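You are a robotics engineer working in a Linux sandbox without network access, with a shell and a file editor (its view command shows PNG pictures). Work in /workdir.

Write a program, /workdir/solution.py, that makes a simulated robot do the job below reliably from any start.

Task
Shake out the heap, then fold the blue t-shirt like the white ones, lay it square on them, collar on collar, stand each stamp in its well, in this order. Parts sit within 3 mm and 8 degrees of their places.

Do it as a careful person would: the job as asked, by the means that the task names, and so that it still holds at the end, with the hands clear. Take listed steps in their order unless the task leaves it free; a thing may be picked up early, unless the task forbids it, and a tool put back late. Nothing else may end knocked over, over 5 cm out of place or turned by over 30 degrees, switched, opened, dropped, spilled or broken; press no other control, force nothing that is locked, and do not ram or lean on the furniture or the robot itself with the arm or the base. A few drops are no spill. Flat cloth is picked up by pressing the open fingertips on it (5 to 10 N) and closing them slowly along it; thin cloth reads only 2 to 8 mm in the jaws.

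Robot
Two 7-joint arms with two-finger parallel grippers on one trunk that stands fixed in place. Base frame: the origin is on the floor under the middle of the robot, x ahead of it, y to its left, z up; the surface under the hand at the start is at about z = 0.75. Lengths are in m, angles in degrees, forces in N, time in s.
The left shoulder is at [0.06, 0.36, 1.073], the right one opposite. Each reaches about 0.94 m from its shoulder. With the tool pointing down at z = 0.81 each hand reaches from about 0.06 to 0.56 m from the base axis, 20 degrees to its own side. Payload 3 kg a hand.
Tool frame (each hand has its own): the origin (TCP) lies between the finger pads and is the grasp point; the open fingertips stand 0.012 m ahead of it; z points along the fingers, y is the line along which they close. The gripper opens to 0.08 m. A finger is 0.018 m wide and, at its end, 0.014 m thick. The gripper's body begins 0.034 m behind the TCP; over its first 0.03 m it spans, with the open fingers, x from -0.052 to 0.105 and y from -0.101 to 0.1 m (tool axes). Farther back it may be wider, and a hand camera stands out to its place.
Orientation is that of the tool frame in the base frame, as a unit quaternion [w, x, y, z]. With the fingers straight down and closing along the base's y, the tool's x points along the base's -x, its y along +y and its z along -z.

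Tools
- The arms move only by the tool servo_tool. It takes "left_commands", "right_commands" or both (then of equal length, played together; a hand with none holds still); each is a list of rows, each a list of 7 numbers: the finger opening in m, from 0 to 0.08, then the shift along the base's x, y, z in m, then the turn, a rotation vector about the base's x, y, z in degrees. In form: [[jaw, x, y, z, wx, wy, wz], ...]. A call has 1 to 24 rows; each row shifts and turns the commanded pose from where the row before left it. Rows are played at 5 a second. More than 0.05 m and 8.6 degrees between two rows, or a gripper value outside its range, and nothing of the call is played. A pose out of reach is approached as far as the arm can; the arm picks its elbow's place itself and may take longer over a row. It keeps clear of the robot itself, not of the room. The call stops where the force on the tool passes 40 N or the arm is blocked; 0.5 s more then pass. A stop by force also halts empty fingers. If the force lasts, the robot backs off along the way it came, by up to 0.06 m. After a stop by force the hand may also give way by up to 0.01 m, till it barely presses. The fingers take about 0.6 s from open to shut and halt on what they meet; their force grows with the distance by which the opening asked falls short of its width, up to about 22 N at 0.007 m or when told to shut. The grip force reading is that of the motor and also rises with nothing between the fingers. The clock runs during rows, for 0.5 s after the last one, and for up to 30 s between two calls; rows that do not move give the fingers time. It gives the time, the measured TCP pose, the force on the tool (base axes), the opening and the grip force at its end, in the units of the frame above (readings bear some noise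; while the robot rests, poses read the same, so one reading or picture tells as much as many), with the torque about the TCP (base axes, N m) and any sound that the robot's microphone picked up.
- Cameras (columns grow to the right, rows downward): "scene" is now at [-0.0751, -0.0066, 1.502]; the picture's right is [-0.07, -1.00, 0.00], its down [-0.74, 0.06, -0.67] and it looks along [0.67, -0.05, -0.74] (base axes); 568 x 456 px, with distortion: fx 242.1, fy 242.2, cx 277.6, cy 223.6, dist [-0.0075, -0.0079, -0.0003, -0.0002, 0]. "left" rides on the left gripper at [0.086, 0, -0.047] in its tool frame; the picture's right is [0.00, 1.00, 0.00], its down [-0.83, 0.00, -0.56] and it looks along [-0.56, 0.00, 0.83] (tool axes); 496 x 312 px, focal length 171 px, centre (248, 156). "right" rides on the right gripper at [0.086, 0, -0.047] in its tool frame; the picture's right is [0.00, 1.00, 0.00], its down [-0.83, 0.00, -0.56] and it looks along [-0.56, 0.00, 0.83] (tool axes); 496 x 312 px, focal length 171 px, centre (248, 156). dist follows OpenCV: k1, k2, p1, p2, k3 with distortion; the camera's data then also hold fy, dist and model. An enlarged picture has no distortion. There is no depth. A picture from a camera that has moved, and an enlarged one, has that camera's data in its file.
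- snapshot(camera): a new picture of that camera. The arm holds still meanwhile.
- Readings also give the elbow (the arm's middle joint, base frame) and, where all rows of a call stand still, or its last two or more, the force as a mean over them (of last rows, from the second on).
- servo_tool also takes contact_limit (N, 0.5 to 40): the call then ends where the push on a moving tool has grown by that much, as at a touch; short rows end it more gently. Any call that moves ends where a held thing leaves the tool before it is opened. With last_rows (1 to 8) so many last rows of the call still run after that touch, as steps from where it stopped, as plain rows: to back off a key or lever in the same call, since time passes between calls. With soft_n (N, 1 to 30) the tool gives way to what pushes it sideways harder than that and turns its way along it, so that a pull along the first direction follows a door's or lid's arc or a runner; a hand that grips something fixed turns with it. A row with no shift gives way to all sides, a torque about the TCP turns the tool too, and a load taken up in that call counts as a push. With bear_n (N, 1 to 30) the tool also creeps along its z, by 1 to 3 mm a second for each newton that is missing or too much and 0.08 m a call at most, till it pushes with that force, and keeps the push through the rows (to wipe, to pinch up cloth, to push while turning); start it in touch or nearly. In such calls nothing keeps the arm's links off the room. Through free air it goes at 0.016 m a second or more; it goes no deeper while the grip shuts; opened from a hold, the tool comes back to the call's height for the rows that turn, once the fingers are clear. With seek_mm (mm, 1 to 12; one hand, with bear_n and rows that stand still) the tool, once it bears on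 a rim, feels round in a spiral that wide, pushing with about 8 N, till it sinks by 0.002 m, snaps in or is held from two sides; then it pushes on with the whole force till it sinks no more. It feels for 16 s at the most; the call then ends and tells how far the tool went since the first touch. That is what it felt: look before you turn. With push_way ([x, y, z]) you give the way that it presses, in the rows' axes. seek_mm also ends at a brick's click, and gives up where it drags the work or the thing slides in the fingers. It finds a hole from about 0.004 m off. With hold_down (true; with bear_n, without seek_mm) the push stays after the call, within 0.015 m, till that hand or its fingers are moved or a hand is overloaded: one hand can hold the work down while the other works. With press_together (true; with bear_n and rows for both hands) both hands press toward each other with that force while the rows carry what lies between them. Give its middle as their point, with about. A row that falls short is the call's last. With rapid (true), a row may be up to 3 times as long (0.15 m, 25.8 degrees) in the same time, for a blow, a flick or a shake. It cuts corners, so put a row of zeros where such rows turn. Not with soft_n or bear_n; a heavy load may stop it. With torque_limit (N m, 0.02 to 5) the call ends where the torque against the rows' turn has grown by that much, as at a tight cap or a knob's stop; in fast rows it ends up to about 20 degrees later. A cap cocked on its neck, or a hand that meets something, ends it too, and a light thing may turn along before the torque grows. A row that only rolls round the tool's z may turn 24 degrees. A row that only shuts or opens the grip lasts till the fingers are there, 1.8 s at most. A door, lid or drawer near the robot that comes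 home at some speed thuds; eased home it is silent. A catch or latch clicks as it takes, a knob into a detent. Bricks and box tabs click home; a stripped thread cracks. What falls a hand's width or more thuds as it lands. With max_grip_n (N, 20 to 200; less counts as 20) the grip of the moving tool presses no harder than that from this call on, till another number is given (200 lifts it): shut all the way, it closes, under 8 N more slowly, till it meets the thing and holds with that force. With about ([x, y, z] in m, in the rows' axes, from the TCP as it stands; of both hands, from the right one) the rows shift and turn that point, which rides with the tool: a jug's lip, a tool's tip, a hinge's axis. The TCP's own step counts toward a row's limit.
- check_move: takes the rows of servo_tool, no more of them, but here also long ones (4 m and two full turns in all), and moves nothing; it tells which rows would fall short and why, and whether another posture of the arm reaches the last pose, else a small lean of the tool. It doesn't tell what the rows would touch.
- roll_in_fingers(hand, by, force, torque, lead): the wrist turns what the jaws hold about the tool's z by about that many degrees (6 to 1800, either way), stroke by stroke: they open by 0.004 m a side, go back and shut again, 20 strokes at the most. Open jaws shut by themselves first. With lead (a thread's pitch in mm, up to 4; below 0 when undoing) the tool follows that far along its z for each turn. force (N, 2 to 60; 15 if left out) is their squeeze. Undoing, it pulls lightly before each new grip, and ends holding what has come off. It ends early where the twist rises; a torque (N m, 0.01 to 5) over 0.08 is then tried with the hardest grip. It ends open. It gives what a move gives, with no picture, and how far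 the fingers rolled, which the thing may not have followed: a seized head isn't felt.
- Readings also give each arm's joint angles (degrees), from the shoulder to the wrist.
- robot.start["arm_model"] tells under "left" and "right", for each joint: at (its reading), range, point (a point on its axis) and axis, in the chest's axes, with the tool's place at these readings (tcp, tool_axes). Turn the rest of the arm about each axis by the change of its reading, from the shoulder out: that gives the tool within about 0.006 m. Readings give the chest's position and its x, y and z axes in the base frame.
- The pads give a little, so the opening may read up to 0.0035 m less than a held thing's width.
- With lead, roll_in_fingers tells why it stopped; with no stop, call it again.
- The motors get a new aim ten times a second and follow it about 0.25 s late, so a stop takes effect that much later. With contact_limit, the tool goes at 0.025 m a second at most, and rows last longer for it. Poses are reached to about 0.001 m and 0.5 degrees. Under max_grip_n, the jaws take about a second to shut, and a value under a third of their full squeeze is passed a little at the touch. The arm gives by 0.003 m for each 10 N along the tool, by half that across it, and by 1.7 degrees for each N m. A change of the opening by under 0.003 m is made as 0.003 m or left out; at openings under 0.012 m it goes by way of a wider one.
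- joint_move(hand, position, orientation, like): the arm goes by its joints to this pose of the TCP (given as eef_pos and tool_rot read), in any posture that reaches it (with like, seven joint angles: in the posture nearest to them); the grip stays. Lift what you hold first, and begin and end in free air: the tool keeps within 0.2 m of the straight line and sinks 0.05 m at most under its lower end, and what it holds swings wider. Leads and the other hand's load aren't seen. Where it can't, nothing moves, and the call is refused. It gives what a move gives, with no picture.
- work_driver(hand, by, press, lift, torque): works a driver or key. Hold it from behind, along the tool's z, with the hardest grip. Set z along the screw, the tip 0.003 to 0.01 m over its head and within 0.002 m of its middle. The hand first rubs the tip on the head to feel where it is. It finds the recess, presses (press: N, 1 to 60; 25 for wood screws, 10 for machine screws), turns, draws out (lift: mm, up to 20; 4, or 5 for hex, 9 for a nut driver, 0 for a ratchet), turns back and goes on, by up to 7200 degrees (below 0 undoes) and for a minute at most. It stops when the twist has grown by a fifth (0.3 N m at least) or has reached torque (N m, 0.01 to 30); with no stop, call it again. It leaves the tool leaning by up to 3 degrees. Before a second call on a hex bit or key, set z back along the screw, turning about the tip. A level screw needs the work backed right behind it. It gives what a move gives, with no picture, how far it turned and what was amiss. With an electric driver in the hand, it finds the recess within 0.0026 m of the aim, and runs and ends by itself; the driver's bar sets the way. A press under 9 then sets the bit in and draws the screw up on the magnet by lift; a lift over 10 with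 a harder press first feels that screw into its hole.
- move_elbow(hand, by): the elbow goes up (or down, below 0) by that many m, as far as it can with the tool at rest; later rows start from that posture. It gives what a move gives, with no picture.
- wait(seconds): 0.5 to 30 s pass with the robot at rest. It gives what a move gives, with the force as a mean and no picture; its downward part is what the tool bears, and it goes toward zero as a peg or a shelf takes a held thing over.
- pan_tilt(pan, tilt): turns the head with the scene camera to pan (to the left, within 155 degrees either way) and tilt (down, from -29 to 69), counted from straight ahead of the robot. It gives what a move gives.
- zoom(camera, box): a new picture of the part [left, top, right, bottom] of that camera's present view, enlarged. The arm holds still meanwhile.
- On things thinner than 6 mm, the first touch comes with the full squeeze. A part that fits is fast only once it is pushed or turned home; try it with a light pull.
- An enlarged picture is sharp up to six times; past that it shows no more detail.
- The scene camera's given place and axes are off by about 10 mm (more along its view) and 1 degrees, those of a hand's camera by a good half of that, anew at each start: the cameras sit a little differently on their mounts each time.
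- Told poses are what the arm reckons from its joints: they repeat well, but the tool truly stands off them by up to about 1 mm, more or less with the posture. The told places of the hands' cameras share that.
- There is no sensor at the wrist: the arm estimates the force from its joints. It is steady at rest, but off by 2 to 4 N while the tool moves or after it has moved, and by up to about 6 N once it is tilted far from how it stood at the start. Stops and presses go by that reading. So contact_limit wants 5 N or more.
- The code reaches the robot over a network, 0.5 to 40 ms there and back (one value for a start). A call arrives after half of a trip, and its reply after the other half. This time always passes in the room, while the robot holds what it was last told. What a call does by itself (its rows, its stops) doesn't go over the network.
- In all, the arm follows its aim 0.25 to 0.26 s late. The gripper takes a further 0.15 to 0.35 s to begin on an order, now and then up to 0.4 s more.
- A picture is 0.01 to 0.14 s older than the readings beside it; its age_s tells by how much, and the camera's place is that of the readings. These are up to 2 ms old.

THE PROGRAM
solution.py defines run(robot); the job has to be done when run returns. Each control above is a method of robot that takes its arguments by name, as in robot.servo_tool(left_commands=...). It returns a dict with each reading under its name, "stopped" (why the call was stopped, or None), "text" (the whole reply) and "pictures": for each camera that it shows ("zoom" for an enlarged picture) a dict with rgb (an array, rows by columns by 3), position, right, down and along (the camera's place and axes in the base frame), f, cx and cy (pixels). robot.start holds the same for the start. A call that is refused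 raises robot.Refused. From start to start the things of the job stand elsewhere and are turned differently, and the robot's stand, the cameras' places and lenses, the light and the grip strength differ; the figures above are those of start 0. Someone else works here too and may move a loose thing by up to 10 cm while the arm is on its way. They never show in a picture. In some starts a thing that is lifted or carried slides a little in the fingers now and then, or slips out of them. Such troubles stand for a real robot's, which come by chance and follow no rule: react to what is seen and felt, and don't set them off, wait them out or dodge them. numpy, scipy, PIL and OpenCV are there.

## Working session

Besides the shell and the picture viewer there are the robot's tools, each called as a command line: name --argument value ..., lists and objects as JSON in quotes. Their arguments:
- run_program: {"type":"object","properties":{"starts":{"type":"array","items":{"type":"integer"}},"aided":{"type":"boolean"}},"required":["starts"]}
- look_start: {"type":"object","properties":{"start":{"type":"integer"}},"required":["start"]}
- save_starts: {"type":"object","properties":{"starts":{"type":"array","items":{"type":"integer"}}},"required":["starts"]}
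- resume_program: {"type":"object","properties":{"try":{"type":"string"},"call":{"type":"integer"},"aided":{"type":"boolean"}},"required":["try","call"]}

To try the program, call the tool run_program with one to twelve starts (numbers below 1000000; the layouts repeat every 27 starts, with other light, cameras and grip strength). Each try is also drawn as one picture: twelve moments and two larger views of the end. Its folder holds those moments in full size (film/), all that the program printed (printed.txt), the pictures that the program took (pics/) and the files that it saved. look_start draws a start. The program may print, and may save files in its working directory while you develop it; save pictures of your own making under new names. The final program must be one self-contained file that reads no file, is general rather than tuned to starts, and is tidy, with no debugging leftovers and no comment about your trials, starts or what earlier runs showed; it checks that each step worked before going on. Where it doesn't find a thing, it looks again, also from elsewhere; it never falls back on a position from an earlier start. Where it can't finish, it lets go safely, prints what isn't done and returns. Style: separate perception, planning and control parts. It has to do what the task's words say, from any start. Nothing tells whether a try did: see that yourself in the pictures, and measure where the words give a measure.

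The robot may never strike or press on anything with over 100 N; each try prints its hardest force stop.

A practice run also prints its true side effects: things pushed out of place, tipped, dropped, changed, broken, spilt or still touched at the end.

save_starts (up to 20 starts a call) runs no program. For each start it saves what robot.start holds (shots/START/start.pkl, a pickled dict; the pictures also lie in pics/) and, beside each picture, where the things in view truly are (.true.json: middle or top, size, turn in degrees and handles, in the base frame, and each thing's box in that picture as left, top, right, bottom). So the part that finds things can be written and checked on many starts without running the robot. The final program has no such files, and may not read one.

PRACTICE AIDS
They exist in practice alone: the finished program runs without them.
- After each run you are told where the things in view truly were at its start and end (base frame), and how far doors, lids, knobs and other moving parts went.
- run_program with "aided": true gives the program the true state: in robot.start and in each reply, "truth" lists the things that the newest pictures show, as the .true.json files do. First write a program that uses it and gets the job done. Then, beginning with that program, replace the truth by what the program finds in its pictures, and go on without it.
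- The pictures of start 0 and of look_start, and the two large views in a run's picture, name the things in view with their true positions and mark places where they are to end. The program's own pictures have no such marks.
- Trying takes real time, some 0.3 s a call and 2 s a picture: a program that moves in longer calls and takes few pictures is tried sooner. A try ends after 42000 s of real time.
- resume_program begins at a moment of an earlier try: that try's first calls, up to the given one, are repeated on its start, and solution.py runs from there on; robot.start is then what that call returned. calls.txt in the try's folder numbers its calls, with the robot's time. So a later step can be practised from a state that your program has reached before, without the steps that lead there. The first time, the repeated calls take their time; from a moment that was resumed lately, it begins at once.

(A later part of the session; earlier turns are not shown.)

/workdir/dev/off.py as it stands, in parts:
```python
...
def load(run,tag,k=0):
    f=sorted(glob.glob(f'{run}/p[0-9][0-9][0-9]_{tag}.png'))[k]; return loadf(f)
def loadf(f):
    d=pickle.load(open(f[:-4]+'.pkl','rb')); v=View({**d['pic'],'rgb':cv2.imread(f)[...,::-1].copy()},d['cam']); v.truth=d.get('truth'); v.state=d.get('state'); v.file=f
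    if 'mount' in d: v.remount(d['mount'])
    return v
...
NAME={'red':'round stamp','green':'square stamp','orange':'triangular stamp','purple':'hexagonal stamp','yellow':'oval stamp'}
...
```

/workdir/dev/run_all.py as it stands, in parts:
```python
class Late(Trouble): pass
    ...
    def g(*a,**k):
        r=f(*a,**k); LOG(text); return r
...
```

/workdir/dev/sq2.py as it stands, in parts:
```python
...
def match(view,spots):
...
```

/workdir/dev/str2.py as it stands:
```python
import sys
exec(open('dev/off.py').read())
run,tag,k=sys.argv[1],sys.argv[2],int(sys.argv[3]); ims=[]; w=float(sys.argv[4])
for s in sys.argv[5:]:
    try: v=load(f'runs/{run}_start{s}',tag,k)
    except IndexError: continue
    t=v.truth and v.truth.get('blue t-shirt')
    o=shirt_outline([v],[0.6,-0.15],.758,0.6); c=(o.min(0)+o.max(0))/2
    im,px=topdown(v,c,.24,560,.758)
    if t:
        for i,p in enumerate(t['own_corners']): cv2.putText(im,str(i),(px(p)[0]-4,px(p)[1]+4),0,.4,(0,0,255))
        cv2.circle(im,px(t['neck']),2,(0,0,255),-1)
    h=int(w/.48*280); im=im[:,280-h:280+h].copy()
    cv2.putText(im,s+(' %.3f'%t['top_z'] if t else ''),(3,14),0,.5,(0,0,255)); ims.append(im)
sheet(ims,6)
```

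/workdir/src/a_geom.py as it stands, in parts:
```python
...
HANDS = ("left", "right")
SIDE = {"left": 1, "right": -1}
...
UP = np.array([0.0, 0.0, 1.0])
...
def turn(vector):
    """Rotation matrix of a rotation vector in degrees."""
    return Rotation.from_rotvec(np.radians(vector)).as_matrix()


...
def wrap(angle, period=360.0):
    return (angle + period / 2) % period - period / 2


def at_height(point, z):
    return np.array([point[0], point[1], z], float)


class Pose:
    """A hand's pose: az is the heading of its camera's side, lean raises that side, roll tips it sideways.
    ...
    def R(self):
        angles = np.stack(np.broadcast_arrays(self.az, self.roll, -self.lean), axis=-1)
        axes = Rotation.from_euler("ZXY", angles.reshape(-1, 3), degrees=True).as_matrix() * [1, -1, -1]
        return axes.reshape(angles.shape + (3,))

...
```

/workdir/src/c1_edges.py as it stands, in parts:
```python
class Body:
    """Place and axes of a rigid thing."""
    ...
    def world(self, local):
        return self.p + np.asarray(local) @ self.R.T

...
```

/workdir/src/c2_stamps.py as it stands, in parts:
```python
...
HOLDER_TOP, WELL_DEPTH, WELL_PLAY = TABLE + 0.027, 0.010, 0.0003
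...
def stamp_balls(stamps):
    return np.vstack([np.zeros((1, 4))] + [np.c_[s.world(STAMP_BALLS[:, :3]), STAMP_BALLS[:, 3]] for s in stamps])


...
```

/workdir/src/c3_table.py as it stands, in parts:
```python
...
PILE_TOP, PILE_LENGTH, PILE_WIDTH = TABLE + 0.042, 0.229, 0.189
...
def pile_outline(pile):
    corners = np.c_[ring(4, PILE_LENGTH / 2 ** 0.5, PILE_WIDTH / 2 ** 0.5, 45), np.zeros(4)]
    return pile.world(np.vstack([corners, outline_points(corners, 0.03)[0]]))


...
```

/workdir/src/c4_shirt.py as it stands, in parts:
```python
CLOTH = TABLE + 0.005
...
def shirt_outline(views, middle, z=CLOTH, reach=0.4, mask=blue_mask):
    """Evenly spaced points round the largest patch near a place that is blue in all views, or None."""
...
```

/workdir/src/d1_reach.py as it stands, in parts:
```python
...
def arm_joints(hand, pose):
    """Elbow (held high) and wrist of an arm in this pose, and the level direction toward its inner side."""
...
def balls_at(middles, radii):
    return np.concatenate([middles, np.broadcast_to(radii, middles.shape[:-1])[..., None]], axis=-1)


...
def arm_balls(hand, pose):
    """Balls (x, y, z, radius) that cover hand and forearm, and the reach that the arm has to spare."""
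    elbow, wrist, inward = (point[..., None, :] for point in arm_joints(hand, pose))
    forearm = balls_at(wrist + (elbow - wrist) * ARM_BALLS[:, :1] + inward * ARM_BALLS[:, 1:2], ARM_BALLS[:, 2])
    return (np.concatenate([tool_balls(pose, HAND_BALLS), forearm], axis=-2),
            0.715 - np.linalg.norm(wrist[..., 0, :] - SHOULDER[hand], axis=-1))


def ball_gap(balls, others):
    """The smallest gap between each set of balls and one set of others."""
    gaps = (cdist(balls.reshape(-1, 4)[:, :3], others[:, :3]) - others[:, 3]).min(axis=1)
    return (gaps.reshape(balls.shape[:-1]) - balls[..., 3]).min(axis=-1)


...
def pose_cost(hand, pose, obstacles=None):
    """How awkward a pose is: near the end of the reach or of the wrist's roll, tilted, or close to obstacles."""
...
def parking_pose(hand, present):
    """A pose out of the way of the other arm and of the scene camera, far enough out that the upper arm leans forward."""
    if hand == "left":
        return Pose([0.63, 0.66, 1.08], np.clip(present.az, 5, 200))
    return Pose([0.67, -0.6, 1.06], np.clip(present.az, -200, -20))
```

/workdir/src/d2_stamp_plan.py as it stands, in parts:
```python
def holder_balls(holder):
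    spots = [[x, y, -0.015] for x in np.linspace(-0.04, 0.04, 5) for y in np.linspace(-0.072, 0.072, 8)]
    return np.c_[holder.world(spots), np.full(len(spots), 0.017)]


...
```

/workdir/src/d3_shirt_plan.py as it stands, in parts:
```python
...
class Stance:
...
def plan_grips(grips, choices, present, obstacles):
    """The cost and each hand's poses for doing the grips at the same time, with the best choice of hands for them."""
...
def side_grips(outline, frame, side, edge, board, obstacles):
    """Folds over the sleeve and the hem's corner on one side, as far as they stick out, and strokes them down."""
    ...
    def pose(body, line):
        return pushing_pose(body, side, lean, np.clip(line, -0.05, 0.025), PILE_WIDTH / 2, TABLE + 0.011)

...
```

```bash
cd /workdir; cat > dev/w1.py <<'E'
exec(open('dev/off.py').read())
def bend(hand,pose):
    e,w,inw=arm_joints(hand,pose); side=-SIDE[hand]*inw; out=np.cross(side,UP); z=pose.R[...,2]
    pit=lambda v:np.degrees(np.arctan2(np.sum(v*out,-1),v[...,2]))%360
    return pit(z)-pit(w-e)-12.1, np.degrees(np.arcsin(np.sum(z*side,-1)))
if __name__=='__main__':
  print('lean',(0,8,16,22,28,34,40))
  for z in (.78,.83):
    for r in np.arange(.4,.86,.05):
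        print(z,round(r,2),[int(bend('left',Pose([.06+r,.36,z],0,l))[0]) for l in (0,8,16,22,28,34,40)])
  for n,h,a,b,az,l in (('26','right',(.465,.109),(.46,-.098),27,28),('33','left',(.517,-.254),(.52,-.02),-45,34),('16','left',(.5,-.25),(.49,-.02),-45,28),('20','right',(.53,.166),(.52,-.02),42,34),('32','right',(.49,.168),(.48,-.015),27,34),('25','left',(.43,.018),(.416,-.165),-17,16),('27','left',(.465,.068),(.45,-.115),-34,22)):
    print(n,[tuple(int(x) for x in bend(h,Pose([*(np.array(a)*(1-s)+np.array(b)*s),z],az,l))) for s,z in ((0,.86),(0,.77),(.35,.83),(.7,.79),(1,.78),(1,.86))])
E
python dev/w1.py; grep -h "plan.*'l'.*'r'\|plan.*'r'.*'l'" runs/025_start{27,29,30,31,32,36,16,20,25}/log.txt | grep -v "\[[0-9]*\], \[" | awk '{$1="";print}' | grep -v "(-[789][0-9]\|(-10[0-9]" | cut -c1-130; grep -h unwind runs/025_start*/log.txt | wc -l
```

```text
lean (0, 8, 16, 22, 28, 34, 40)
0.78 0.4 [9, -3, -17, -28, -39, -50, -61]
0.78 0.45 [14, 1, -11, -22, -32, -42, -53]
0.78 0.5 [18, 6, -6, -16, -26, -36, -46]
0.78 0.55 [24, 11, -1, -10, -20, -30, -39]
0.78 0.6 [29, 16, 4, -5, -14, -23, -33]
0.78 0.65 [35, 22, 10, 0, -8, -17, -26]
0.78 0.7 [42, 29, 16, 6, -2, -11, -20]
0.78 0.75 [50, 36, 23, 13, 4, -4, -13]
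0.78 0.8 [66, 46, 32, 21, 12, 2, -5]
0.78 0.85 [68, 59, 49, 34, 22, 12, 3]
0.83 0.4 [17, 5, -8, -19, -30, -41, -53]
0.83 0.45 [21, 8, -4, -14, -24, -35, -46]
0.83 0.5 [25, 12, 0, -9, -19, -29, -40]
0.83 0.55 [29, 17, 4, -4, -14, -24, -34]
0.83 0.6 [34, 22, 9, 0, -9, -19, -28]
0.83 0.65 [39, 27, 14, 5, -4, -13, -22]
0.83 0.7 [46, 33, 20, 10, 1, -7, -16]
0.83 0.75 [54, 40, 26, 17, 7, -1, -10]
0.83 0.8 [67, 49, 35, 24, 15, 5, -3]
0.83 0.85 [72, 63, 48, 35, 24, 14, 5]
26 [(0, -11), (-9, -11), (-10, -9), (-22, -6), (-28, -3), (-16, -3)]
33 [(3, 5), (-2, 5), (-7, 2), (-17, 0), (-24, -3), (-15, -3)]
16 [(11, 4), (4, 4), (0, 3), (-10, 0), (-17, -1), (-8, -1)]
20 [(-4, -4), (-11, -4), (-12, -1), (-21, 1), (-27, 3), (-18, 3)]
32 [(-2, -15), (-9, -15), (-12, -13), (-22, -11), (-29, -8), (-19, -8)]
25 [(7, 7), (-4, 7), (8, 8), (9, 9), (14, 10), (22, 10)]
27 [(-5, 0), (-17, 0), (-5, 3), (-5, 5), (-1, 6), (6, 6)]
 plan 1.4 {'l': (-31, [28, 28, 22], []), 'r': (-1, [8, 8, 8], [])}
 plan 1.5 {'l': (-34, [16, 28, 28], []), 'r': (-4, [16, 8, 8], [])}
 plan 4.7 {'l': (-46, [34, 40, 28], []), 'r': (-1, [8, 0, 0], [])}
 plan 3.2 {'l': (11, [28, 28, 28], []), 'r': (11, [22, 8, 8], [15, 15, 15, 15, 15, 15, 15])}
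 plan 2.3 {'l': (-14, [28, 34, 28], []), 'r': (1, [8, 8, 8], [])}
 plan 1.3 {'l': (-16, [28, 34, 28], []), 'r': (-1, [8, 0, 0], [])}
 plan 2.1 {'l': (-31, [28, 34, 16], []), 'r': (-1, [8, 0, 0], [])}
 plan 0.6 {'l': (-4, [16, 22, 22], []), 'r': (-4, [0, 0, 0], [])}
 plan 1.1 {'l': (-32, [28, 22, 22], []), 'r': (-2, [0, 0, 0], [])}
 plan 5.3 {'r': (10, [40, 40, 28], [-15]), 'l': (-5, [8, 8, 8], [-15, -15, -15])}
 plan 4.6 {'l': (-30, [34, 40, 34], []), 'r': (0, [0, 8, 8], [15])}
 plan 1.6 {'r': (27, [28, 28, 28], []), 'l': (-3, [8, 8, 16], [])}
 plan 2.6 {'l': (-30, [28, 34, 28], []), 'r': (0, [8, 8, 8], [])}
 plan 1.0 {'l': (-3, [28, 28, 28], []), 'r': (-3, [8, 0, 0], [])}
 plan 5.7 {'l': (-45, [40, 46, 22], []), 'r': (0, [8, 8, 8], [])}
 plan 10.9 {'l': (12, [28, 46, 34], [-15, -15, -15, -15, -15]), 'r': (27, [28, 22, 22], [15, 15, 15, 15, 15, 15, 15])}
 plan 5.3 {'l': (-30, [40, 28, 28], [15, 15, 15]), 'r': (0, [8, 0, 8], [15, 15])}
 plan 7.0 {'r': (42, [40, 40, 22], [-15, -15, -15, -15, -15]), 'l': (-3, [8, 8, 16], [-15, -15, -15, -15])}
 plan 0.9 {'l': (-1, [28, 22, 22], []), 'r': (-1, [0, 0, 0], [])}
 plan 0.8 {'l': (-17, [22, 28, 22], []), 'r': (-2, [0, 0, 0], [])}
23
```

```bash
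cd /workdir; cat dev/off.py; ls runs/025_start14/*fold_sides*.png runs/025_start16/*fold_sides*.png runs/025_start14/*lay_open*.png; sed -n 1,30p src/c3_table.py; grep -n "def holder_balls" -A12 src/*.py | cut -c1-170; grep -n "def stamp_balls" -A8 src/*.py | cut -c1-170
```

```text
import pickle,glob,sys,os,re
os.chdir('/workdir')
for f in sorted(glob.glob('src/[a-d]*.py')): exec(compile(open(f).read(),f,'exec'))
RUNS=[f'runs/005_start{i}' for i in (14,9,2,15,16,21,0,17,22,7,10,23)]
def load(run,tag,k=0):
    f=sorted(glob.glob(f'{run}/p[0-9][0-9][0-9]_{tag}.png'))[k]; return loadf(f)
def loadf(f):
    d=pickle.load(open(f[:-4]+'.pkl','rb')); v=View({**d['pic'],'rgb':cv2.imread(f)[...,::-1].copy()},d['cam']); v.truth=d.get('truth'); v.state=d.get('state'); v.file=f
    if 'mount' in d: v.remount(d['mount'])
    return v
np.set_printoptions(precision=4,suppress=True,linewidth=200)
NAME={'red':'round stamp','green':'square stamp','orange':'triangular stamp','purple':'hexagonal stamp','yellow':'oval stamp'}
def draw(v,P,crop=None,size=200):
    im=v.rgb[...,::-1].copy(); px=v.pixels(P)
    if crop is not None:
        c=v.pixels(crop[0]); h=crop[1]*v.scale(crop[0])/2; k=size/2/h; Mx=np.array([[k,0,size/2-k*c[0]],[0,k,size/2-k*c[1]]]); im=cv2.warpAffine(im,Mx,(size,size),flags=cv2.INTER_CUBIC); px=px*k+Mx[:,2]
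    for p in px: cv2.circle(im,tuple(np.round(p*8).astype(int).clip(-30000,30000).tolist()),6,(255,255,0),-1,cv2.LINE_AA,3)
    return im
def sheet(ims,cols,out='v/a.png'):
    ims=list(ims)+[ims[0]*0]*(-len(ims)%cols); cv2.imwrite(out,np.vstack([np.hstack(ims[i:i+cols]) for i in range(0,len(ims),cols)]))
LOG=print
def topdown(v,c,half,size=300,z=0.755):
    g=np.linspace(half,-half,size); P=np.stack(np.broadcast_arrays(c[0]+g[:,None],c[1]+g[None],z),-1); k=size/2/half
    im=(sample(v.rgb,v.pixels(P))*v.clear(v.pixels(P))[...,None]).astype(np.uint8)[...,::-1].copy()
    return im,lambda p:(int(round((half-p[1]+c[1])*k)),int(round((half-p[0]+c[0])*k)))

SHIRT_SIDE = np.array([[0.0, 0.16], [0.275, 0.152], [0.25, 0.2], [0.33, 0.236], [0.39, 0.16], [0.425, 0.06]])
SHIRT = np.vstack([SHIRT_SIDE, [[0.41, 0.0]], SHIRT_SIDE[::-1] * [1, -1]])
runs/025_start14/p055_lay_open.png
runs/025_start14/p056_fold_sides.png
runs/025_start14/p057_fold_sides.png
runs/025_start16/p053_fold_sides.png
runs/025_start16/p054_fold_sides.png
PRINT = {"red": (-0.0115, 0.0481), "green": (-0.0104, 0.0037), "orange": (-0.0144, -0.0427),
         "purple": (-0.0553, 0.0264), "yellow": (-0.0541, -0.0232)}
PILE_TOP, PILE_LENGTH, PILE_WIDTH = TABLE + 0.042, 0.229, 0.189
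BOARD = np.array([0.31, 0.19, 0.009])


def table_mask(view):
    return hue_within(view, 28, 62) & (view.hsv[..., 1] + 0.45 * view.hsv[..., 2] > 0.64)


def spot_pile(view):
    """The top of the white pile, its x toward the collar, and the pixels of the five marks printed on it."""
    white = (view.hsv[..., 1] < 0.16) & (view.hsv[..., 2] > 0.45)
    inside = ndimage.binary_fill_holes(ndimage.binary_opening(white)) & (view.hsv[..., 1] > 0.22)
    marks = [[middle for middle, _ in blobs(view, hue_within(view, *HUES[colour]) & inside, PILE_TOP, 0.0003, 0.002)]
             for colour in PRINT]
    for seen in product(*marks):
        angle, shift = flat_fit(list(PRINT.values()), seen)
        pile = Body(at_height(shift, PILE_TOP), turn(angle * UP))
        if np.abs(pile.world(on_floor(PRINT))[:, :2] - seen).max() < 0.012:
            return pile, view.pixels(np.c_[seen, np.full(5, PILE_TOP)])
    return None


def pile_outline(pile):
    corners = np.c_[ring(4, PILE_LENGTH / 2 ** 0.5, PILE_WIDTH / 2 ** 0.5, 45), np.zeros(4)]
    return pile.world(np.vstack([corners, outline_points(corners, 0.03)[0]]))


def find_table_edge(view, ys):
src/d2_stamp_plan.py:1:def holder_balls(holder):
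src/d2_stamp_plan.py-2-    spots = [[x, y, -0.015] for x in np.linspace(-0.04, 0.04, 5) for y in np.linspace(-0.072, 0.072, 8)]
src/d2_stamp_plan.py-3-    return np.c_[holder.world(spots), np.full(len(spots), 0.017)]
src/d2_stamp_plan.py-4-
src/d2_stamp_plan.py-5-
src/d2_stamp_plan.py-6-def tool_body(pose):
src/d2_stamp_plan.py-7-    return Body(pose.p, pose.R)
src/d2_stamp_plan.py-8-
src/d2_stamp_plan.py-9-
src/d2_stamp_plan.py-10-def relative(frame, body):
src/d2_stamp_plan.py-11-    return Body(frame.local(body.p), frame.R.T @ body.R)
src/d2_stamp_plan.py-12-
src/d2_stamp_plan.py-13-
src/c2_stamps.py:44:def stamp_balls(stamps):
src/c2_stamps.py-45-    return np.vstack([np.zeros((1, 4))] + [np.c_[s.world(STAMP_BALLS[:, :3]), STAMP_BALLS[:, 3]] for s in stamps])
src/c2_stamps.py-46-
src/c2_stamps.py-47-
src/c2_stamps.py-48-def knob_rings(profile):
src/c2_stamps.py-49-    return np.vstack([np.c_[ring(36, radius), np.full(36, z)] for radius, z in profile])
src/c2_stamps.py-50-
src/c2_stamps.py-51-
src/c2_stamps.py-52-def silhouette(points, body, view):
```

```bash
cd /workdir; cat > dev/cases.py <<'E'
exec(open('dev/off.py').read())
LOG=lambda *a:None
C=[]
for run in sorted(glob.glob('runs/025_start*')+glob.glob('runs/023_start*')):
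    L=open(run+'/log.txt').read().split('\n')
    m=[l.split() for l in L if ' edge ' in l and 'board' in l][0]; edge=float(m[2]); board=np.array([float(m[5]),float(m[4])])
    files=sorted(glob.glob(run+'/p[0-9][0-9][0-9]_lay_open.png')+glob.glob(run+'/p[0-9][0-9][0-9]_fold_sides.png'))
    T=[pickle.load(open(f[:-4]+'.pkl','rb'))['state']['time_s'] for f in files]
    seen=set()
    for l in L:
        m=re.match(r'(\d+)/\d+ +side (-?1) \[(.*?)\] (-?\d+) .* 2$',l)
        if not m or (m[2] in seen and int(m[1])<400): continue
        seen.add(m[2])
        v=loadf(files[int(np.argmin(abs(np.array(T)-int(m[1]))))]); fr=Body(np.array(m[3].split(),float),turn(int(m[4])*UP))
        o=shirt_outline([v],fr.world([.19,0,0]),CLOTH,mask=blue_mask); t=v.truth
        h=t['stamp holder']; p=t['folded white t-shirt']
        pile=Body(at_height(p['centre'],PILE_TOP),turn(wrap(p['yaw']+90)*UP))
        obs=np.vstack([holder_balls(Body(at_height(h['centre'],HOLDER_TOP),np.eye(3))),balls_at(pile_outline(pile)-0.015*UP,0.015),stamp_balls([Body(np.array(t[n]['centre'])-.0255*UP,np.eye(3)) for n in NAME.values() if n in t])])
        C.append(dict(name=run[5:8]+'/'+run.split('start')[1],side=int(m[2]),fr=(fr.p,fr.R),o=o,edge=edge,board=board,obs=obs))
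pickle.dump(C,open('dev/cases.pkl','wb')); print(len(C))
E
python dev/cases.py; cat > dev/k2.py <<'E'
exec(open('dev/off.py').read()); import time
from multiprocessing import Pool
src=open('dev/w1.py').read(); exec(src[src.index('def bend'):src.index('if __name')])
C=pickle.load(open('dev/cases.pkl','rb'))
LOG=lambda *a:None
now={'left':parking_pose('left',Pose([0,0,0],0)),'right':Pose([.5,-.1,1.2],0,24)}
def one(c):
    fr=Body(*c['fr']); G=side_grips(c['o'],fr,c['side'],c['edge'],c['board'],c['obs']); out=''
    R=[plan_grips(G,[h],now,c['obs']) for h in permutations(HANDS,len(G))]; k=np.argmin([r[0] for r in R]); cost,plan=R[k]
    gap=min(ball_gap(*[arm_balls(h,q)[0] for h,q in zip(plan,qs)]) for qs in zip(*plan.values())) if len(G)==2 else 0
    h=list(plan)[0]; B=np.array([bend(h,q) for q in plan[h]])
    return '%-7s %2d %5.1f(%5.1f) gap %2d '%(c['name'],c['side'],cost,min(99,R[1-k][0]),gap*1000)+' | '.join('%s %3d %s %s'%(h[0],q[0].az,[int(p.lean) for p in q[::3]],int(sum(p.roll for p in q)/15) or '') for h,q in plan.items())+'  j6 %d %d %d min %d lat %d'%(B[0,0],B[3,0],B[-1,0],B[:,0].min(),B[abs(B[:,1]).argmax(),1])
if __name__=='__main__':
    sel=[c for c in C if not sys.argv[1:] or any(c['name'].startswith(a) for a in sys.argv[1:])]
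    print('\n'.join(Pool(8).map(one,sel)))
E
nproc; time python dev/k2.py 025
```

```text
49
2
025/14   1   3.6( 37.5) gap 59 l   1 [34, 40, 22]  | r   1 [8, 8, 8]   j6 32 16 11 min 11 lat 36
025/14  -1  10.7( 11.0) gap 37 l -31 [28, 40, 34] 3 | r -16 [16, 0, 0] 7  j6 -20 -24 -11 min -45 lat 23
025/16   1   5.7( 41.4) gap 38 l -45 [40, 34, 22]  | r   0 [8, 0, 8]   j6 -5 -3 -4 min -8 lat 7
025/16  -1  11.1( 12.8) gap 37 l  12 [28, 46, 34] -5 | r  27 [28, 22, 22] 7  j6 -13 -30 -9 min -30 lat 30
025/20   1   5.4( 32.7) gap 42 l -30 [40, 28, 28] 3 | r   0 [8, 0, 8] 2  j6 -9 9 -6 min -12 lat 22
025/20  -1   6.6( 21.9) gap 38 r  27 [40, 46, 22] -4 | l  -3 [16, 8, 8] -3  j6 -13 -22 0 min -22 lat -28
025/25   1   0.8( 37.6) gap 56 l  -1 [28, 22, 16]  | r  -1 [0, 0, 0]   j6 37 34 17 min 17 lat 25
025/25  -1   0.8(  4.5) gap 57 l -17 [22, 28, 22]  | r  -2 [0, 0, 0]   j6 -9 -2 6 min -9 lat 18
025/26   1   1.0( 26.5) gap 58 l -15 [28, 22, 16]  | r   0 [0, 0, 0]   j6 11 15 8 min 8 lat 20
025/26  -1   2.1(  2.7) gap 51 r  12 [28, 28, 22]  | l  -3 [8, 8, 16] -4  j6 -2 -4 -6 min -10 lat -18
025/27   1   1.3( 35.3) gap 56 l -31 [28, 22, 22]  | r  -1 [8, 8, 8]   j6 10 15 0 min 0 lat 14
025/27  -1   1.5(  4.7) gap 45 l -34 [16, 28, 28]  | r  -4 [16, 8, 8]   j6 -5 -12 -6 min -12 lat 9
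025/29   1   4.5( 43.6) gap 57 l -46 [34, 40, 22]  | r  -1 [8, 0, 0]   j6 7 -9 0 min -9 lat 7
025/29  -1   3.3( 11.4) gap 38 l -49 [16, 16, 28]  | r  -4 [22, 8, 8] 7  j6 -2 7 -7 min -11 lat -4
025/30   1   2.3( 40.4) gap 61 l -14 [28, 34, 28]  | r   1 [8, 8, 8]   j6 35 16 3 min 3 lat 25
025/30  -1   1.3(  7.2) gap 47 l  -1 [28, 34, 34]  | r  -1 [0, 0, 0]   j6 -9 0 6 min -9 lat 34
025/30   1   2.1( 36.6) gap 55 l -31 [28, 28, 22]  | r  -1 [8, 8, 8]   j6 26 14 0 min 0 lat 18
025/30  -1   0.6(  5.7) gap 56 l  -4 [16, 22, 22]  | r  -4 [0, 0, 0]   j6 0 8 11 min 0 lat 23
025/31   1   1.2( 23.8) gap 60 l -32 [28, 28, 28]  | r  -2 [8, 8, 8]   j6 3 0 -5 min -9 lat 12
025/31  -1   5.3(  8.1) gap 37 r  10 [40, 40, 28] -1 | l  -5 [8, 8, 8] -3  j6 -11 -15 -8 min -16 lat -34
025/32   1   5.0( 32.6) gap 41 l -30 [34, 40, 34]  | r   0 [0, 8, 8] 1  j6 -2 -15 -11 min -18 lat 14
025/32  -1   1.7( 11.9) gap 53 r  27 [28, 28, 28]  | l  -3 [8, 8, 16]   j6 -3 -5 -21 min -21 lat -12
025/33   1   3.5( 33.6) gap 60 l -45 [34, 34, 34]  | r   0 [0, 0, 8]   j6 -2 -6 -11 min -15 lat 5
025/36   1   2.5( 42.9) gap 54 l -30 [28, 34, 28]  | r   0 [8, 8, 8]   j6 28 7 -4 min -4 lat 18
025/36  -1   1.0(  9.4) gap 57 l  -3 [28, 28, 28]  | r  -3 [8, 0, 0]   j6 -10 3 8 min -10 lat 28
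real	0m24.897s
user	0m43.241s
sys	0m5.241s
```

```bash
cd /workdir; cat > dev/k3.py <<'E'
import sys; A=sys.argv[1:]; exec(open('dev/k2.py').read().split('def one')[0])
for c in C:
  if c['name'] in A and c['side']==-1:
    fr=Body(*c['fr']); G=side_grips(c['o'],fr,c['side'],c['edge'],c['board'],c['obs']); print(c['name'],[(g.path[0].round(3),g.path[-1].round(3)) for g in G])
    for hs in permutations(HANDS):
        cost,plan=plan_grips(G,[hs],now,c['obs']); print(' ',hs,round(cost,1),[q[0].az for q in plan.values()])
        for qs in zip(*plan.values()):
            print('    ',*['%s l%3d r%3d c%4.1f/%4.1f sp%4d j6 %3d |'%(h[0],q.lean,q.roll,pose_cost(h,q),pose_cost(h,q,c['obs']),arm_balls(h,q)[1]*1000,bend(h,q)[0]) for h,q in zip(plan,qs)],'gap %d'%(1000*ball_gap(*[arm_balls(h,q)[0] for h,q in zip(plan,qs)])))
E
python dev/k3.py 025/14 025/16; python dev/str2.py 025 fold_sides 0 .30 14 16 20 29
```

```text
025/14 [(array([0.526, 0.058, 0.76 ]), array([ 0.523, -0.144,  0.769])), (array([0.803, 0.01 , 0.751]), array([ 0.802, -0.099,  0.769]))]
  ('left', 'right') 10.7 [np.float64(-31.0), np.float64(-16.0)]
     l l 28 r  0 c 0.5/ 0.5 sp 303 j6 -20 | r l 16 r  0 c 3.0/ 4.5 sp   0 j6  49 | gap 37
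     l l 46 r  0 c 1.3/ 1.3 sp 315 j6 -45 | r l  8 r 15 c 0.6/ 0.6 sp  17 j6  39 | gap 40
     l l 46 r  0 c 1.3/ 1.3 sp 311 j6 -40 | r l  0 r 15 c 2.0/ 2.0 sp   7 j6  51 | gap 41
     l l 40 r 15 c 1.6/ 1.6 sp 285 j6 -24 | r l  0 r 15 c 0.6/ 0.6 sp  16 j6  49 | gap 38
     l l 34 r 15 c 1.3/ 1.3 sp 253 j6 -11 | r l  0 r 15 c 0.6/ 0.6 sp  23 j6  47 | gap 47
     l l 34 r 15 c 1.3/ 1.3 sp 229 j6  -9 | r l  0 r 15 c 0.6/ 0.6 sp  27 j6  46 | gap 62
     l l 34 r  0 c 0.7/ 0.7 sp 225 j6 -15 | r l  0 r 15 c 0.6/ 0.6 sp  27 j6  45 | gap 64
     l l 34 r  0 c 0.7/ 0.7 sp 188 j6 -11 | r l  0 r 15 c 0.6/ 0.6 sp  37 j6  43 | gap 63
  ('right', 'left') 11.0 [np.float64(-16.0), np.float64(-16.0)]
     r l 46 r  0 c 1.3/ 1.3 sp 202 j6  -1 | l l 16 r  0 c 0.2/ 1.7 sp  21 j6  37 | gap 38
     r l 40 r 15 c 1.6/ 1.6 sp 241 j6 -15 | l l  8 r-15 c 2.6/ 2.6 sp   4 j6  50 | gap 41
     r l 40 r 15 c 1.6/ 1.6 sp 268 j6 -17 | l l  8 r-15 c 3.2/ 3.2 sp   2 j6  53 | gap 38
     r l 34 r 15 c 1.3/ 1.3 sp 299 j6 -15 | l l 16 r-15 c 0.7/ 0.7 sp  18 j6  37 | gap 39
     r l 34 r 15 c 1.3/ 1.3 sp 321 j6 -20 | l l 16 r-15 c 1.5/ 1.5 sp  10 j6  40 | gap 42
     r l 40 r 15 c 1.6/ 1.6 sp 330 j6 -30 | l l 22 r-15 c 0.9/ 0.9 sp  17 j6  29 | gap 42
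     r l 40 r 15 c 1.6/ 1.6 sp 324 j6 -34 | l l 22 r-15 c 1.2/ 1.2 sp  13 j6  30 | gap 54
     r l 34 r  0 c 0.7/ 0.7 sp 334 j6 -18 | l l 28 r-15 c 2.8/ 2.8 sp   6 j6  24 | gap 41
025/16 [(array([0.543, 0.133, 0.751]), array([ 0.531, -0.097,  0.769])), (array([0.825, 0.063, 0.751]), array([ 0.82 , -0.05 ,  0.769]))]
  ('left', 'right') 11.1 [np.float64(12.0), np.float64(27.0)]
     l l 28 r  0 c 0.5/ 0.5 sp 306 j6 -13 | r l 28 r  0 c 4.3/ 4.3 sp  -4 j6  33 | gap 37
     l l 40 r  0 c 1.0/ 1.0 sp 317 j6 -23 | r l 34 r 15 c 2.4/ 2.4 sp   9 j6  18 | gap 38
     l l 40 r  0 c 1.0/ 1.0 sp 311 j6 -16 | r l 28 r 15 c 2.0/ 2.0 sp  10 j6  27 | gap 37
     l l 46 r-15 c 1.9/ 1.9 sp 304 j6 -30 | r l 22 r 15 c 2.1/ 2.1 sp   8 j6  36 | gap 39
     l l 40 r-15 c 1.6/ 1.6 sp 281 j6 -20 | r l 22 r 15 c 0.9/ 0.9 sp  17 j6  34 | gap 38
     l l 34 r-15 c 1.3/ 1.3 sp 256 j6 -13 | r l 16 r 15 c 2.2/ 2.2 sp   7 j6  45 | gap 41
     l l 34 r-15 c 1.3/ 1.3 sp 239 j6 -15 | r l 22 r 15 c 0.9/ 0.9 sp  22 j6  31 | gap 45
     l l 34 r-15 c 1.3/ 1.3 sp 204 j6  -9 | r l 16 r 15 c 0.7/ 0.7 sp  20 j6  40 | gap 54
  ('right', 'left') 12.8 [np.float64(57.0), np.float64(-18.0)]
     r l 46 r  0 c 1.3/ 1.3 sp 181 j6 -29 | l l 16 r  0 c 0.2/ 0.2 sp  22 j6  36 | gap 49
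     r l 46 r-15 c 1.9/ 1.9 sp 205 j6 -32 | l l 16 r  0 c 0.2/ 0.2 sp  23 j6  37 | gap 47
     r l 40 r-15 c 1.6/ 1.6 sp 237 j6 -25 | l l 16 r-15 c 0.7/ 0.7 sp  22 j6  37 | gap 38
     r l 40 r-15 c 1.6/ 1.6 sp 272 j6 -27 | l l 16 r  0 c 0.2/ 0.2 sp  16 j6  41 | gap 31
     r l 46 r-15 c 2.0/ 2.0 sp 299 j6 -39 | l l 16 r-15 c 1.3/ 1.3 sp  12 j6  41 | gap 33
     r l 40 r-15 c 1.9/ 1.9 sp 311 j6 -35 | l l 16 r-15 c 2.4/ 2.4 sp   6 j6  42 | gap 41
     r l 34 r-15 c 1.7/ 1.7 sp 305 j6 -31 | l l 22 r-15 c 0.9/ 0.9 sp  16 j6  30 | gap 42
     r l 46 r  0 c 2.1/ 2.1 sp 314 j6 -40 | l l 28 r-15 c 1.4/ 1.4 sp  13 j6  23 | gap 45
```

View /workdir/v/a.png

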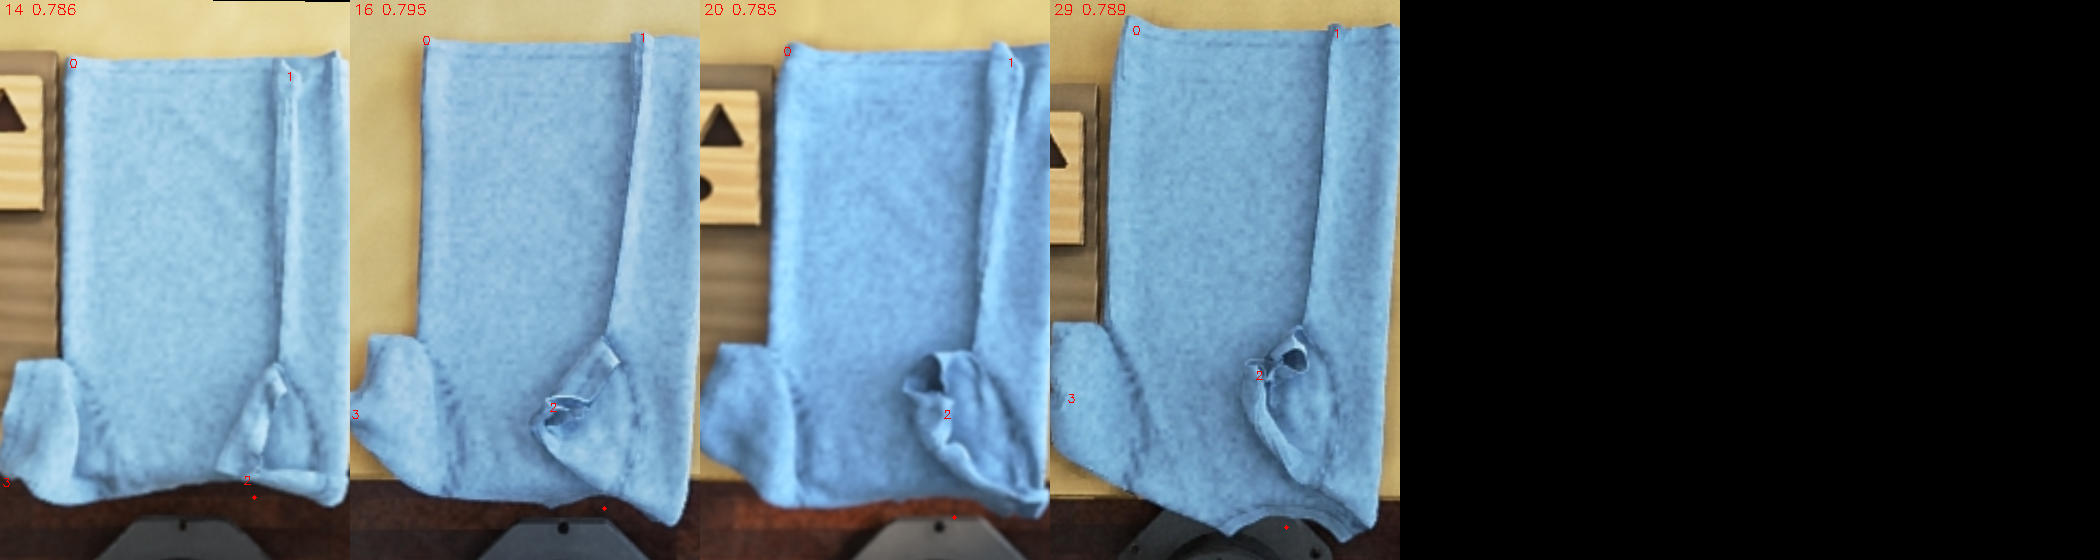

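```bash
cd /workdir; python - <<'E'
import pickle,glob,numpy as np
for r in sorted(glob.glob('runs/025_start*')):
    o=[]
    for f in sorted(glob.glob(r+'/p*_lay_open.pkl')+glob.glob(r+'/p*_fold_sides.pkl')+glob.glob(r+'/p*_fold_hem.pkl')+glob.glob(r+'/p*_hang_by_hem.pkl'))[-5:]:
        s=pickle.load(open(f,'rb'))['state']; q=np.round(s['right_joint angles']).astype(int); o.append(f.split('_',2)[2][:-4][-5:]+' %d,%d,%d;%d'%(*q[:3],q[4]))
    print(r[14:],*o,np.round(s['right_eef_pos'],2),sep=' | ')
E
grep -h unwind runs/025_start*/log.txt | cut -c1-130 | head -24; grep -n "travel(\|way_to(\|unwind(\|\.park(" src/e3_stamps.py src/e2_survey.py; cat src/e3_stamps.py | sed -n 1,144p
```

```text
14 | y_hem -25,-22,42;10 | _open -13,-27,38;8 | sides -12,-27,37;8 | sides -29,-34,50;22 | [ 0.52 -0.13  1.19]
16 | y_hem -17,-11,47;-5 | _open -12,-17,42;-1 | sides -9,-16,40;-3 | sides -20,-20,48;4 | d_hem -75,27,120;-57 | [ 0.45 -0.05  1.05]
20 | y_hem -18,-10,46;-5 | _open -6,-10,42;-9 | sides 0,-9,37;-11 | sides -28,-16,61;2 | d_hem 26,-11,19;-23 | [ 0.44 -0.02  1.04]
25 | sides 16,-35,10;-5 | sides 17,-35,9;-6 | sides 11,-37,13;-2 | sides 10,-36,14;-1 | d_hem 10,-42,31;2 | [ 0.38 -0.16  1.05]
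26 | y_hem 14,-28,17;-5 | _open 23,-18,13;-12 | sides 26,-18,10;-14 | [ 0.5  -0.08  1.19]
27 | y_hem 8,-33,17;0 | _open 16,-24,15;-8 | sides 20,-23,10;-10 | sides 11,-24,17;-5 | d_hem 14,-30,23;-5 | [ 0.42 -0.13  1.04]
29 | y_hem -21,-32,35;17 | _open -9,-26,36;6 | sides -10,-26,35;6 | sides -30,-35,50;23 | d_hem 15,-28,21;-8 | [ 0.43 -0.12  1.04]
30 | y_hem 3,-38,12;2 | _open 15,-32,11;-6 | sides 18,-31,8;-8 | sides 14,-32,11;-5 | d_hem 20,-39,16;-7 | [ 0.39 -0.16  1.04]
31 | y_hem 26,-20,12;-14 | _open 35,-18,2;-17 | sides 40,-15,-2;-19 | sides 41,-16,-3;-19 | d_hem 44,-18,0;-29 | [ 0.42 -0.05  1.05]
32 | y_hem 6,-16,27;-8 | _open 12,-9,26;-14 | sides 11,-10,26;-13 | sides 21,-10,17;-15 | d_hem 22,-13,23;-21 | [ 0.43 -0.02  1.04]
33 | y_hem -5,-26,29;3 | _open 1,-16,31;-6 | [ 0.53 -0.07  1.19]
36 | _open 13,-30,12;-5 | sides 18,-30,7;-8 | sides 10,-31,13;-4 | sides 8,-31,15;-2 | d_hem 13,-39,22;1 | [ 0.4  -0.17  1.05]
466/3424    unwind right [-148.  -40.  109.   92.   39.   76. -204.] [  -6.   20.  -18.   94.    6.   67. -186.] 0.0005
303/2594    unwind left [ -83.   37.   72.   93.  -36.   77. -181.] [ -41.   17.   15.   95.   -5.   69. -200.] 0.0007
309/2600    unwind right [-75.  27. 120. 140. -57.  50. -99.] [  30.  -14.   11.  144.  -23.   34. -121.] 0.0007
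248/2203    unwind right [ -28.  -16.   61.  116.    2.   53. -146.] [  25.   -8.   14.  115.  -16.   54. -134.] 0.0005
276/2514    unwind left [ -84.   38.   73.   93.  -38.   78. -181.] [ -42.   17.   16.   95.   -5.   69. -200.] 0.0007
346/3241    unwind left [  99.  -32. -114.   94.  -29.   74.  -87.] [ -31.   16.    3.   95.   -1.   68. -104.] 0.0011
352/3250    unwind right [-61. -33.  81. 153.   9.  36. -93.] [-10.  -7.  25. 151. -37.  43. -60.] 0.0009
539/3564    unwind left [  18.   26.  -56.   94.   23.   72. -132.] [ -18.   17.  -12.   95.    4.   69. -120.] 0.0009
337/2923    unwind right [-85. -32. 106. 130.   6.  46. -83.] [ 54.  11. -31. 129. -27.  50. -59.] 0.0008
346/2980    unwind right [  38.  -48.  -56.  150.  -48.   44. -165.] [   8.  -31.  -27.  153.  -12.   32. -190.] 0.0006
227/1920    unwind right [ -30.  -35.   50.  129.   23.   53. -171.] [  13.  -22.   14.  130.   -7.   50. -149.] 0.0008
293/2681    unwind right [-27.  24.  53. 120. -50.  66. -44.] [ 47.  16. -25. 122. -25.  53. -59.] 0.0007
303/2751    unwind right [  27.  -34.  -51.  147.  -39.   36. -162.] [   2.  -24.  -27.  148.  -13.   30. -180.] 0.0006
277/2509    unwind left [  98.  -35. -111.   93.  -33.   76. -183.] [ -40.   17.   14.   95.   -4.   68. -200.] 0.0007
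614/5261    unwind right [-45.   4.  65. 139. -40.  53. -50.] [ 37.   2. -18. 139. -34.  50. -54.] 0.001
628/5307    unwind right [  26.   32.  -60.   93.   29.   72. -199.] [  -8.   20.  -16.   94.    6.   67. -185.] 0.0008
736/5468    unwind left [  18.   26.  -54.   94.   22.   72. -131.] [ -19.   16.  -10.   96.    3.   68. -119.] 0.0006
300/2627    unwind left [ -83.   36.   70.   94.  -34.   76. -182.] [ -41.   17.   15.   95.   -4.   68. -200.] 0.0007
307/3432    unwind left [ -85.   40.   75.   93.  -39.   78. -180.] [ -41.   17.   15.   95.   -5.   69. -200.] 0.0007
396/3915    unwind left [ -84.   37.   72.   93.  -35.   77. -182.] [ -41.   17.   15.   95.   -5.   69. -200.] 0.0007
671/4546    unwind left [ 93. -50. -96.  92. -50.  85. -89.] [ -31.   17.    4.   95.   -1.   68. -117.] 0.001
311/2814    unwind left [  95.  -38. -106.   93.  -38.   78. -181.] [ -40.   17.   14.   95.   -5.   68. -200.] 0.0008
354/3257    unwind right [-65. -10.  81. 146. -30.  36. -74.] [-17.  -1.  32. 144. -43.  40. -65.] 0.0008
src/e3_stamps.py:21:        arms.travel(still=1, left=over)
src/e3_stamps.py:123:        self.arms.travel(left=put.but(by=0.024 * UP))
src/e3_stamps.py:129:        self.arms.park("right")
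src/e2_survey.py:48:        self.arms.park(*HANDS)
src/e2_survey.py:51:        self.arms.park("right")
src/e2_survey.py:68:            self.arms.park("right")
class StampWork:
    """Stands stamps aside and in their wells, with the left hand."""

    def __init__(self, table):
        self.table, self.arms, self.eyes = table, table.arms, table.eyes

    def take(self, colour, goals):
        """Takes a stamp by its knob and carries it over one of the goals.

        Returns its pose in the hand and the pose that puts it down, or None if it was moved or lost."""
        arms, stamp = self.arms, self.table.stamps[colour]
        obstacles = self.table.obstacles(colour)
        for grasp, put in stamp_moves("left", colour, stamp, goals, obstacles, arms.pose["left"])[:25]:
            over = grasp.but(by=0.04 * (UP if stamp.tilt > 55 else stamp.R[:, 2]))
            carry = carrying_legs(grasp, put, relative(tool_body(grasp), stamp), obstacles)
            if arms.can(*travel_legs(arms.pose, {"left": over}), {"left": grasp}, *carry, {"left": put}):
                break
        else:
            raise Trouble(f"the {colour} stamp cannot be reached")
        LOG("  take", colour, "grasp", np.round([grasp.az, grasp.lean, grasp.roll]), "put", np.round([put.az, put.lean, put.roll]), put.p.round(3))  #D
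        arms.travel(still=1, left=over)
        view = self.eyes.see("left", stamp.world(HEAD / 2), 0.1)
        seen, share = refit_stamp(colour, [view], stamp, self.table.holder)
        LOG("    over", round(share, 2), ((seen.world(HEAD) - stamp.world(HEAD)) * 1000).round(1))  #D
        if share < 0.4 or np.linalg.norm(seen.world(HEAD) - stamp.world(HEAD)) > 0.006:
            return None
        arms.run({"left": grasp, "step": 0.0105}, {"left": grasp})
        held = relative(arms.tool("left"), stamp)
        arms.run({"left": grasp.but(jaw=0)}, *carry, max_grip_n=STAMP_GRIP)
        LOG("    carried", round(carry[0]["left"].p[2], 3), arms.width("left"), arms.state["left_finger_force"])  #D
        return (held, put.but(jaw=0)) if arms.width("left") > 0.008 else None

    def release(self):
        opened = self.arms.pose["left"].but(jaw=KNOB_JAW)
        self.arms.run({"left": opened, "rows": 2}, {"left": opened.but(z=TRAVEL_HEIGHT), "step": 0.03})
        self.arms.lift_elbow("left")

    def in_hand(self, colour, held):
        """The held stamp's pose in the hand as its camera sees it, or None if it is not there."""
        tool = self.arms.tool("left")
        stamp = combined(tool, held)
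        view = self.eyes.see("left", stamp.world(HEAD / 3), 0.085)
        for slide in (0, 0.004, 0.008):
            start = Body(stamp.p - slide * UP, stamp.R)
            seen, share = refit_stamp(colour, [view], start, self.table.holder, (0.004, 0.002, 0.001, 0.001))
            LOG("    in hand", round(share, 2), ((relative(tool, seen).p - held.p) * 1000).round(2), turn_vector(relative(tool, seen).R @ held.R.T).round(1))  #D
            if share > 0.55:
                return relative(tool, seen)
        return None

    def stand_aside(self, colour):
        """Stands a stamp upright on bare table, away from where the shirt is folded."""
        table = self.table
        middle = np.array([table.edge + 0.2, table.board[1] + 0.245])
        views = [self.eyes.look("left", at_height(middle, TABLE), 0.45, 0.34, az=90)]
        others = table.obstacles(colour)
        spots = [middle + [x, y] for y in (0, 0.025) for x in (0, 0.07, -0.07, 0.14, 0.035, -0.035, 0.21, -0.12)]
        spots += [np.array([table.edge + x, table.board[1] + y]) for x in (0.41, 0.45) for y in (0.18, 0.12)]
        spots = [spot for spot in spots if is_bare(views, spot, 0.04)
                 and (np.linalg.norm(others[:, :2] - spot, axis=1) - others[:, 3]).min() > 0.04]
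        if not spots:
            raise Trouble("there is no free place to stand a stamp")
        goals = [Body(at_height(spot, TABLE + 0.001), turn(angle * UP)) for spot in spots[:2] for angle in range(0, 360, 30)]
        if (taken := self.take(colour, goals)) is not None:
            held, put = taken
            self.arms.attempt({"left": put, "step": 0.0045}, contact_limit=7)
            ball = combined(self.arms.tool("left"), held).world(HEAD / 3)
            table.stamps[colour] = Body(at_height(ball, TABLE), np.eye(3))
        self.release()

    def clear_the_way(self):
        """Moves the stamps that the shirt or the hands would brush against."""
        table = self.table
        views = table.overviews([table.edge + 0.16, table.board[1] + 0.09])
        for colour in WELLS:
            with suppress(Trouble):
                table.find_stamp(colour, views)
        for colour in sorted(table.stamps, key=lambda c: table.stamps[c].tilt):
            for _ in range(3):
                if colour not in table.stamps or table.stamps[colour].world(HEAD / 2)[1] > table.board[1] + 0.15:
                    break
                with self.arms.recovering():
                    self.stand_aside(colour)
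                with suppress(Trouble):
                    table.find_stamp(colour)

    def insert(self, colour):
        """Takes an upright stamp, lines it up with its well by eye and lowers it in."""
        arms, table = self.arms, self.table
        taken = self.take(colour, well_poses(colour, table.holder))
        held = taken and taken[0]
        for nudge in (None, 0, 0, 0.001, -0.001):
            held = held and self.in_hand(colour, held)
            if held is None:
                break
            stamp = combined(arms.tool("left"), held)
            others = [stamp] + [table.stamps[other] for other in table.seated]
            holder, share = fit_holder([self.eyes.see("left", table.holder.p, 0.2)], table.holder, others)
            LOG("    holder", round(share, 2), ((holder.p - table.holder.p) * 1000).round(2), turn_vector(holder.R @ table.holder.R.T).round(1))  #D
            if share < 0.4:
                break
            goal = max(well_poses(colour, holder, 0.003), key=lambda pose: np.trace(pose.R.T @ stamp.R))
            goal.p += (nudge or 0) * arms.tool("left").R[:, 0]
            arms.settle("left", pose_for(goal, held, arms.pose["left"]))
            if nudge is None:
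                continue
            above = arms.pose["left"]
            arms.attempt({"left": above.but(by=-(0.002 + WELL_DEPTH) * holder.R[:, 2]), "step": 0.0018}, contact_limit=6)
            depth = -holder.local(combined(arms.tool("left"), held).p)[2]
            LOG("    depth", round(depth * 1000, 1), arms.force("left"))  #D
            if depth > WELL_DEPTH - 0.003:
                table.seated.add(colour)
                self.release()
                return
            arms.run({"left": above, "rows": 3})
        if arms.width("left") > 0.008 and arms.pose["left"].jaw == 0:
            self.put_back(colour, held or taken[0])
        self.release()

    def put_back(self, colour, held):
        put = pose_for(self.table.stamps[colour], held, self.arms.pose["left"])
        put = max((put.but(az=put.az + 360 * k) for k in (-1, 0, 1)), key=lambda pose: wrist_room("left", pose))
        self.arms.travel(left=put.but(by=0.024 * UP))
        self.arms.attempt({"left": put, "step": 0.004}, contact_limit=7)

    def seat_all(self):
        """Works on the stamps till each is seen to stand in its well."""
        table, tries = self.table, dict.fromkeys(WELLS, 0)
        self.arms.park("right")
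        table.check_holder()
        while waiting := [colour for colour in WELLS if colour not in table.seated and tries[colour] < 7]:
            colour = min(waiting, key=lambda c: (c not in table.stamps, tries[c], c in table.stamps and table.stamps[c].tilt > 55))
            tries[colour] += 1 if colour in table.stamps else 4
            with self.arms.recovering():
                stamp = table.find_stamp(colour)
                if is_seated(colour, stamp, table.holder):
                    table.seated.add(colour)
                elif stamp.tilt > 55:
                    self.stand_aside(colour)
                else:
                    self.insert(colour)
                    table.check_holder()
        if missing := [colour for colour in WELLS if colour not in table.seated]:
            raise Trouble("still outside: " + ", ".join(missing))
```

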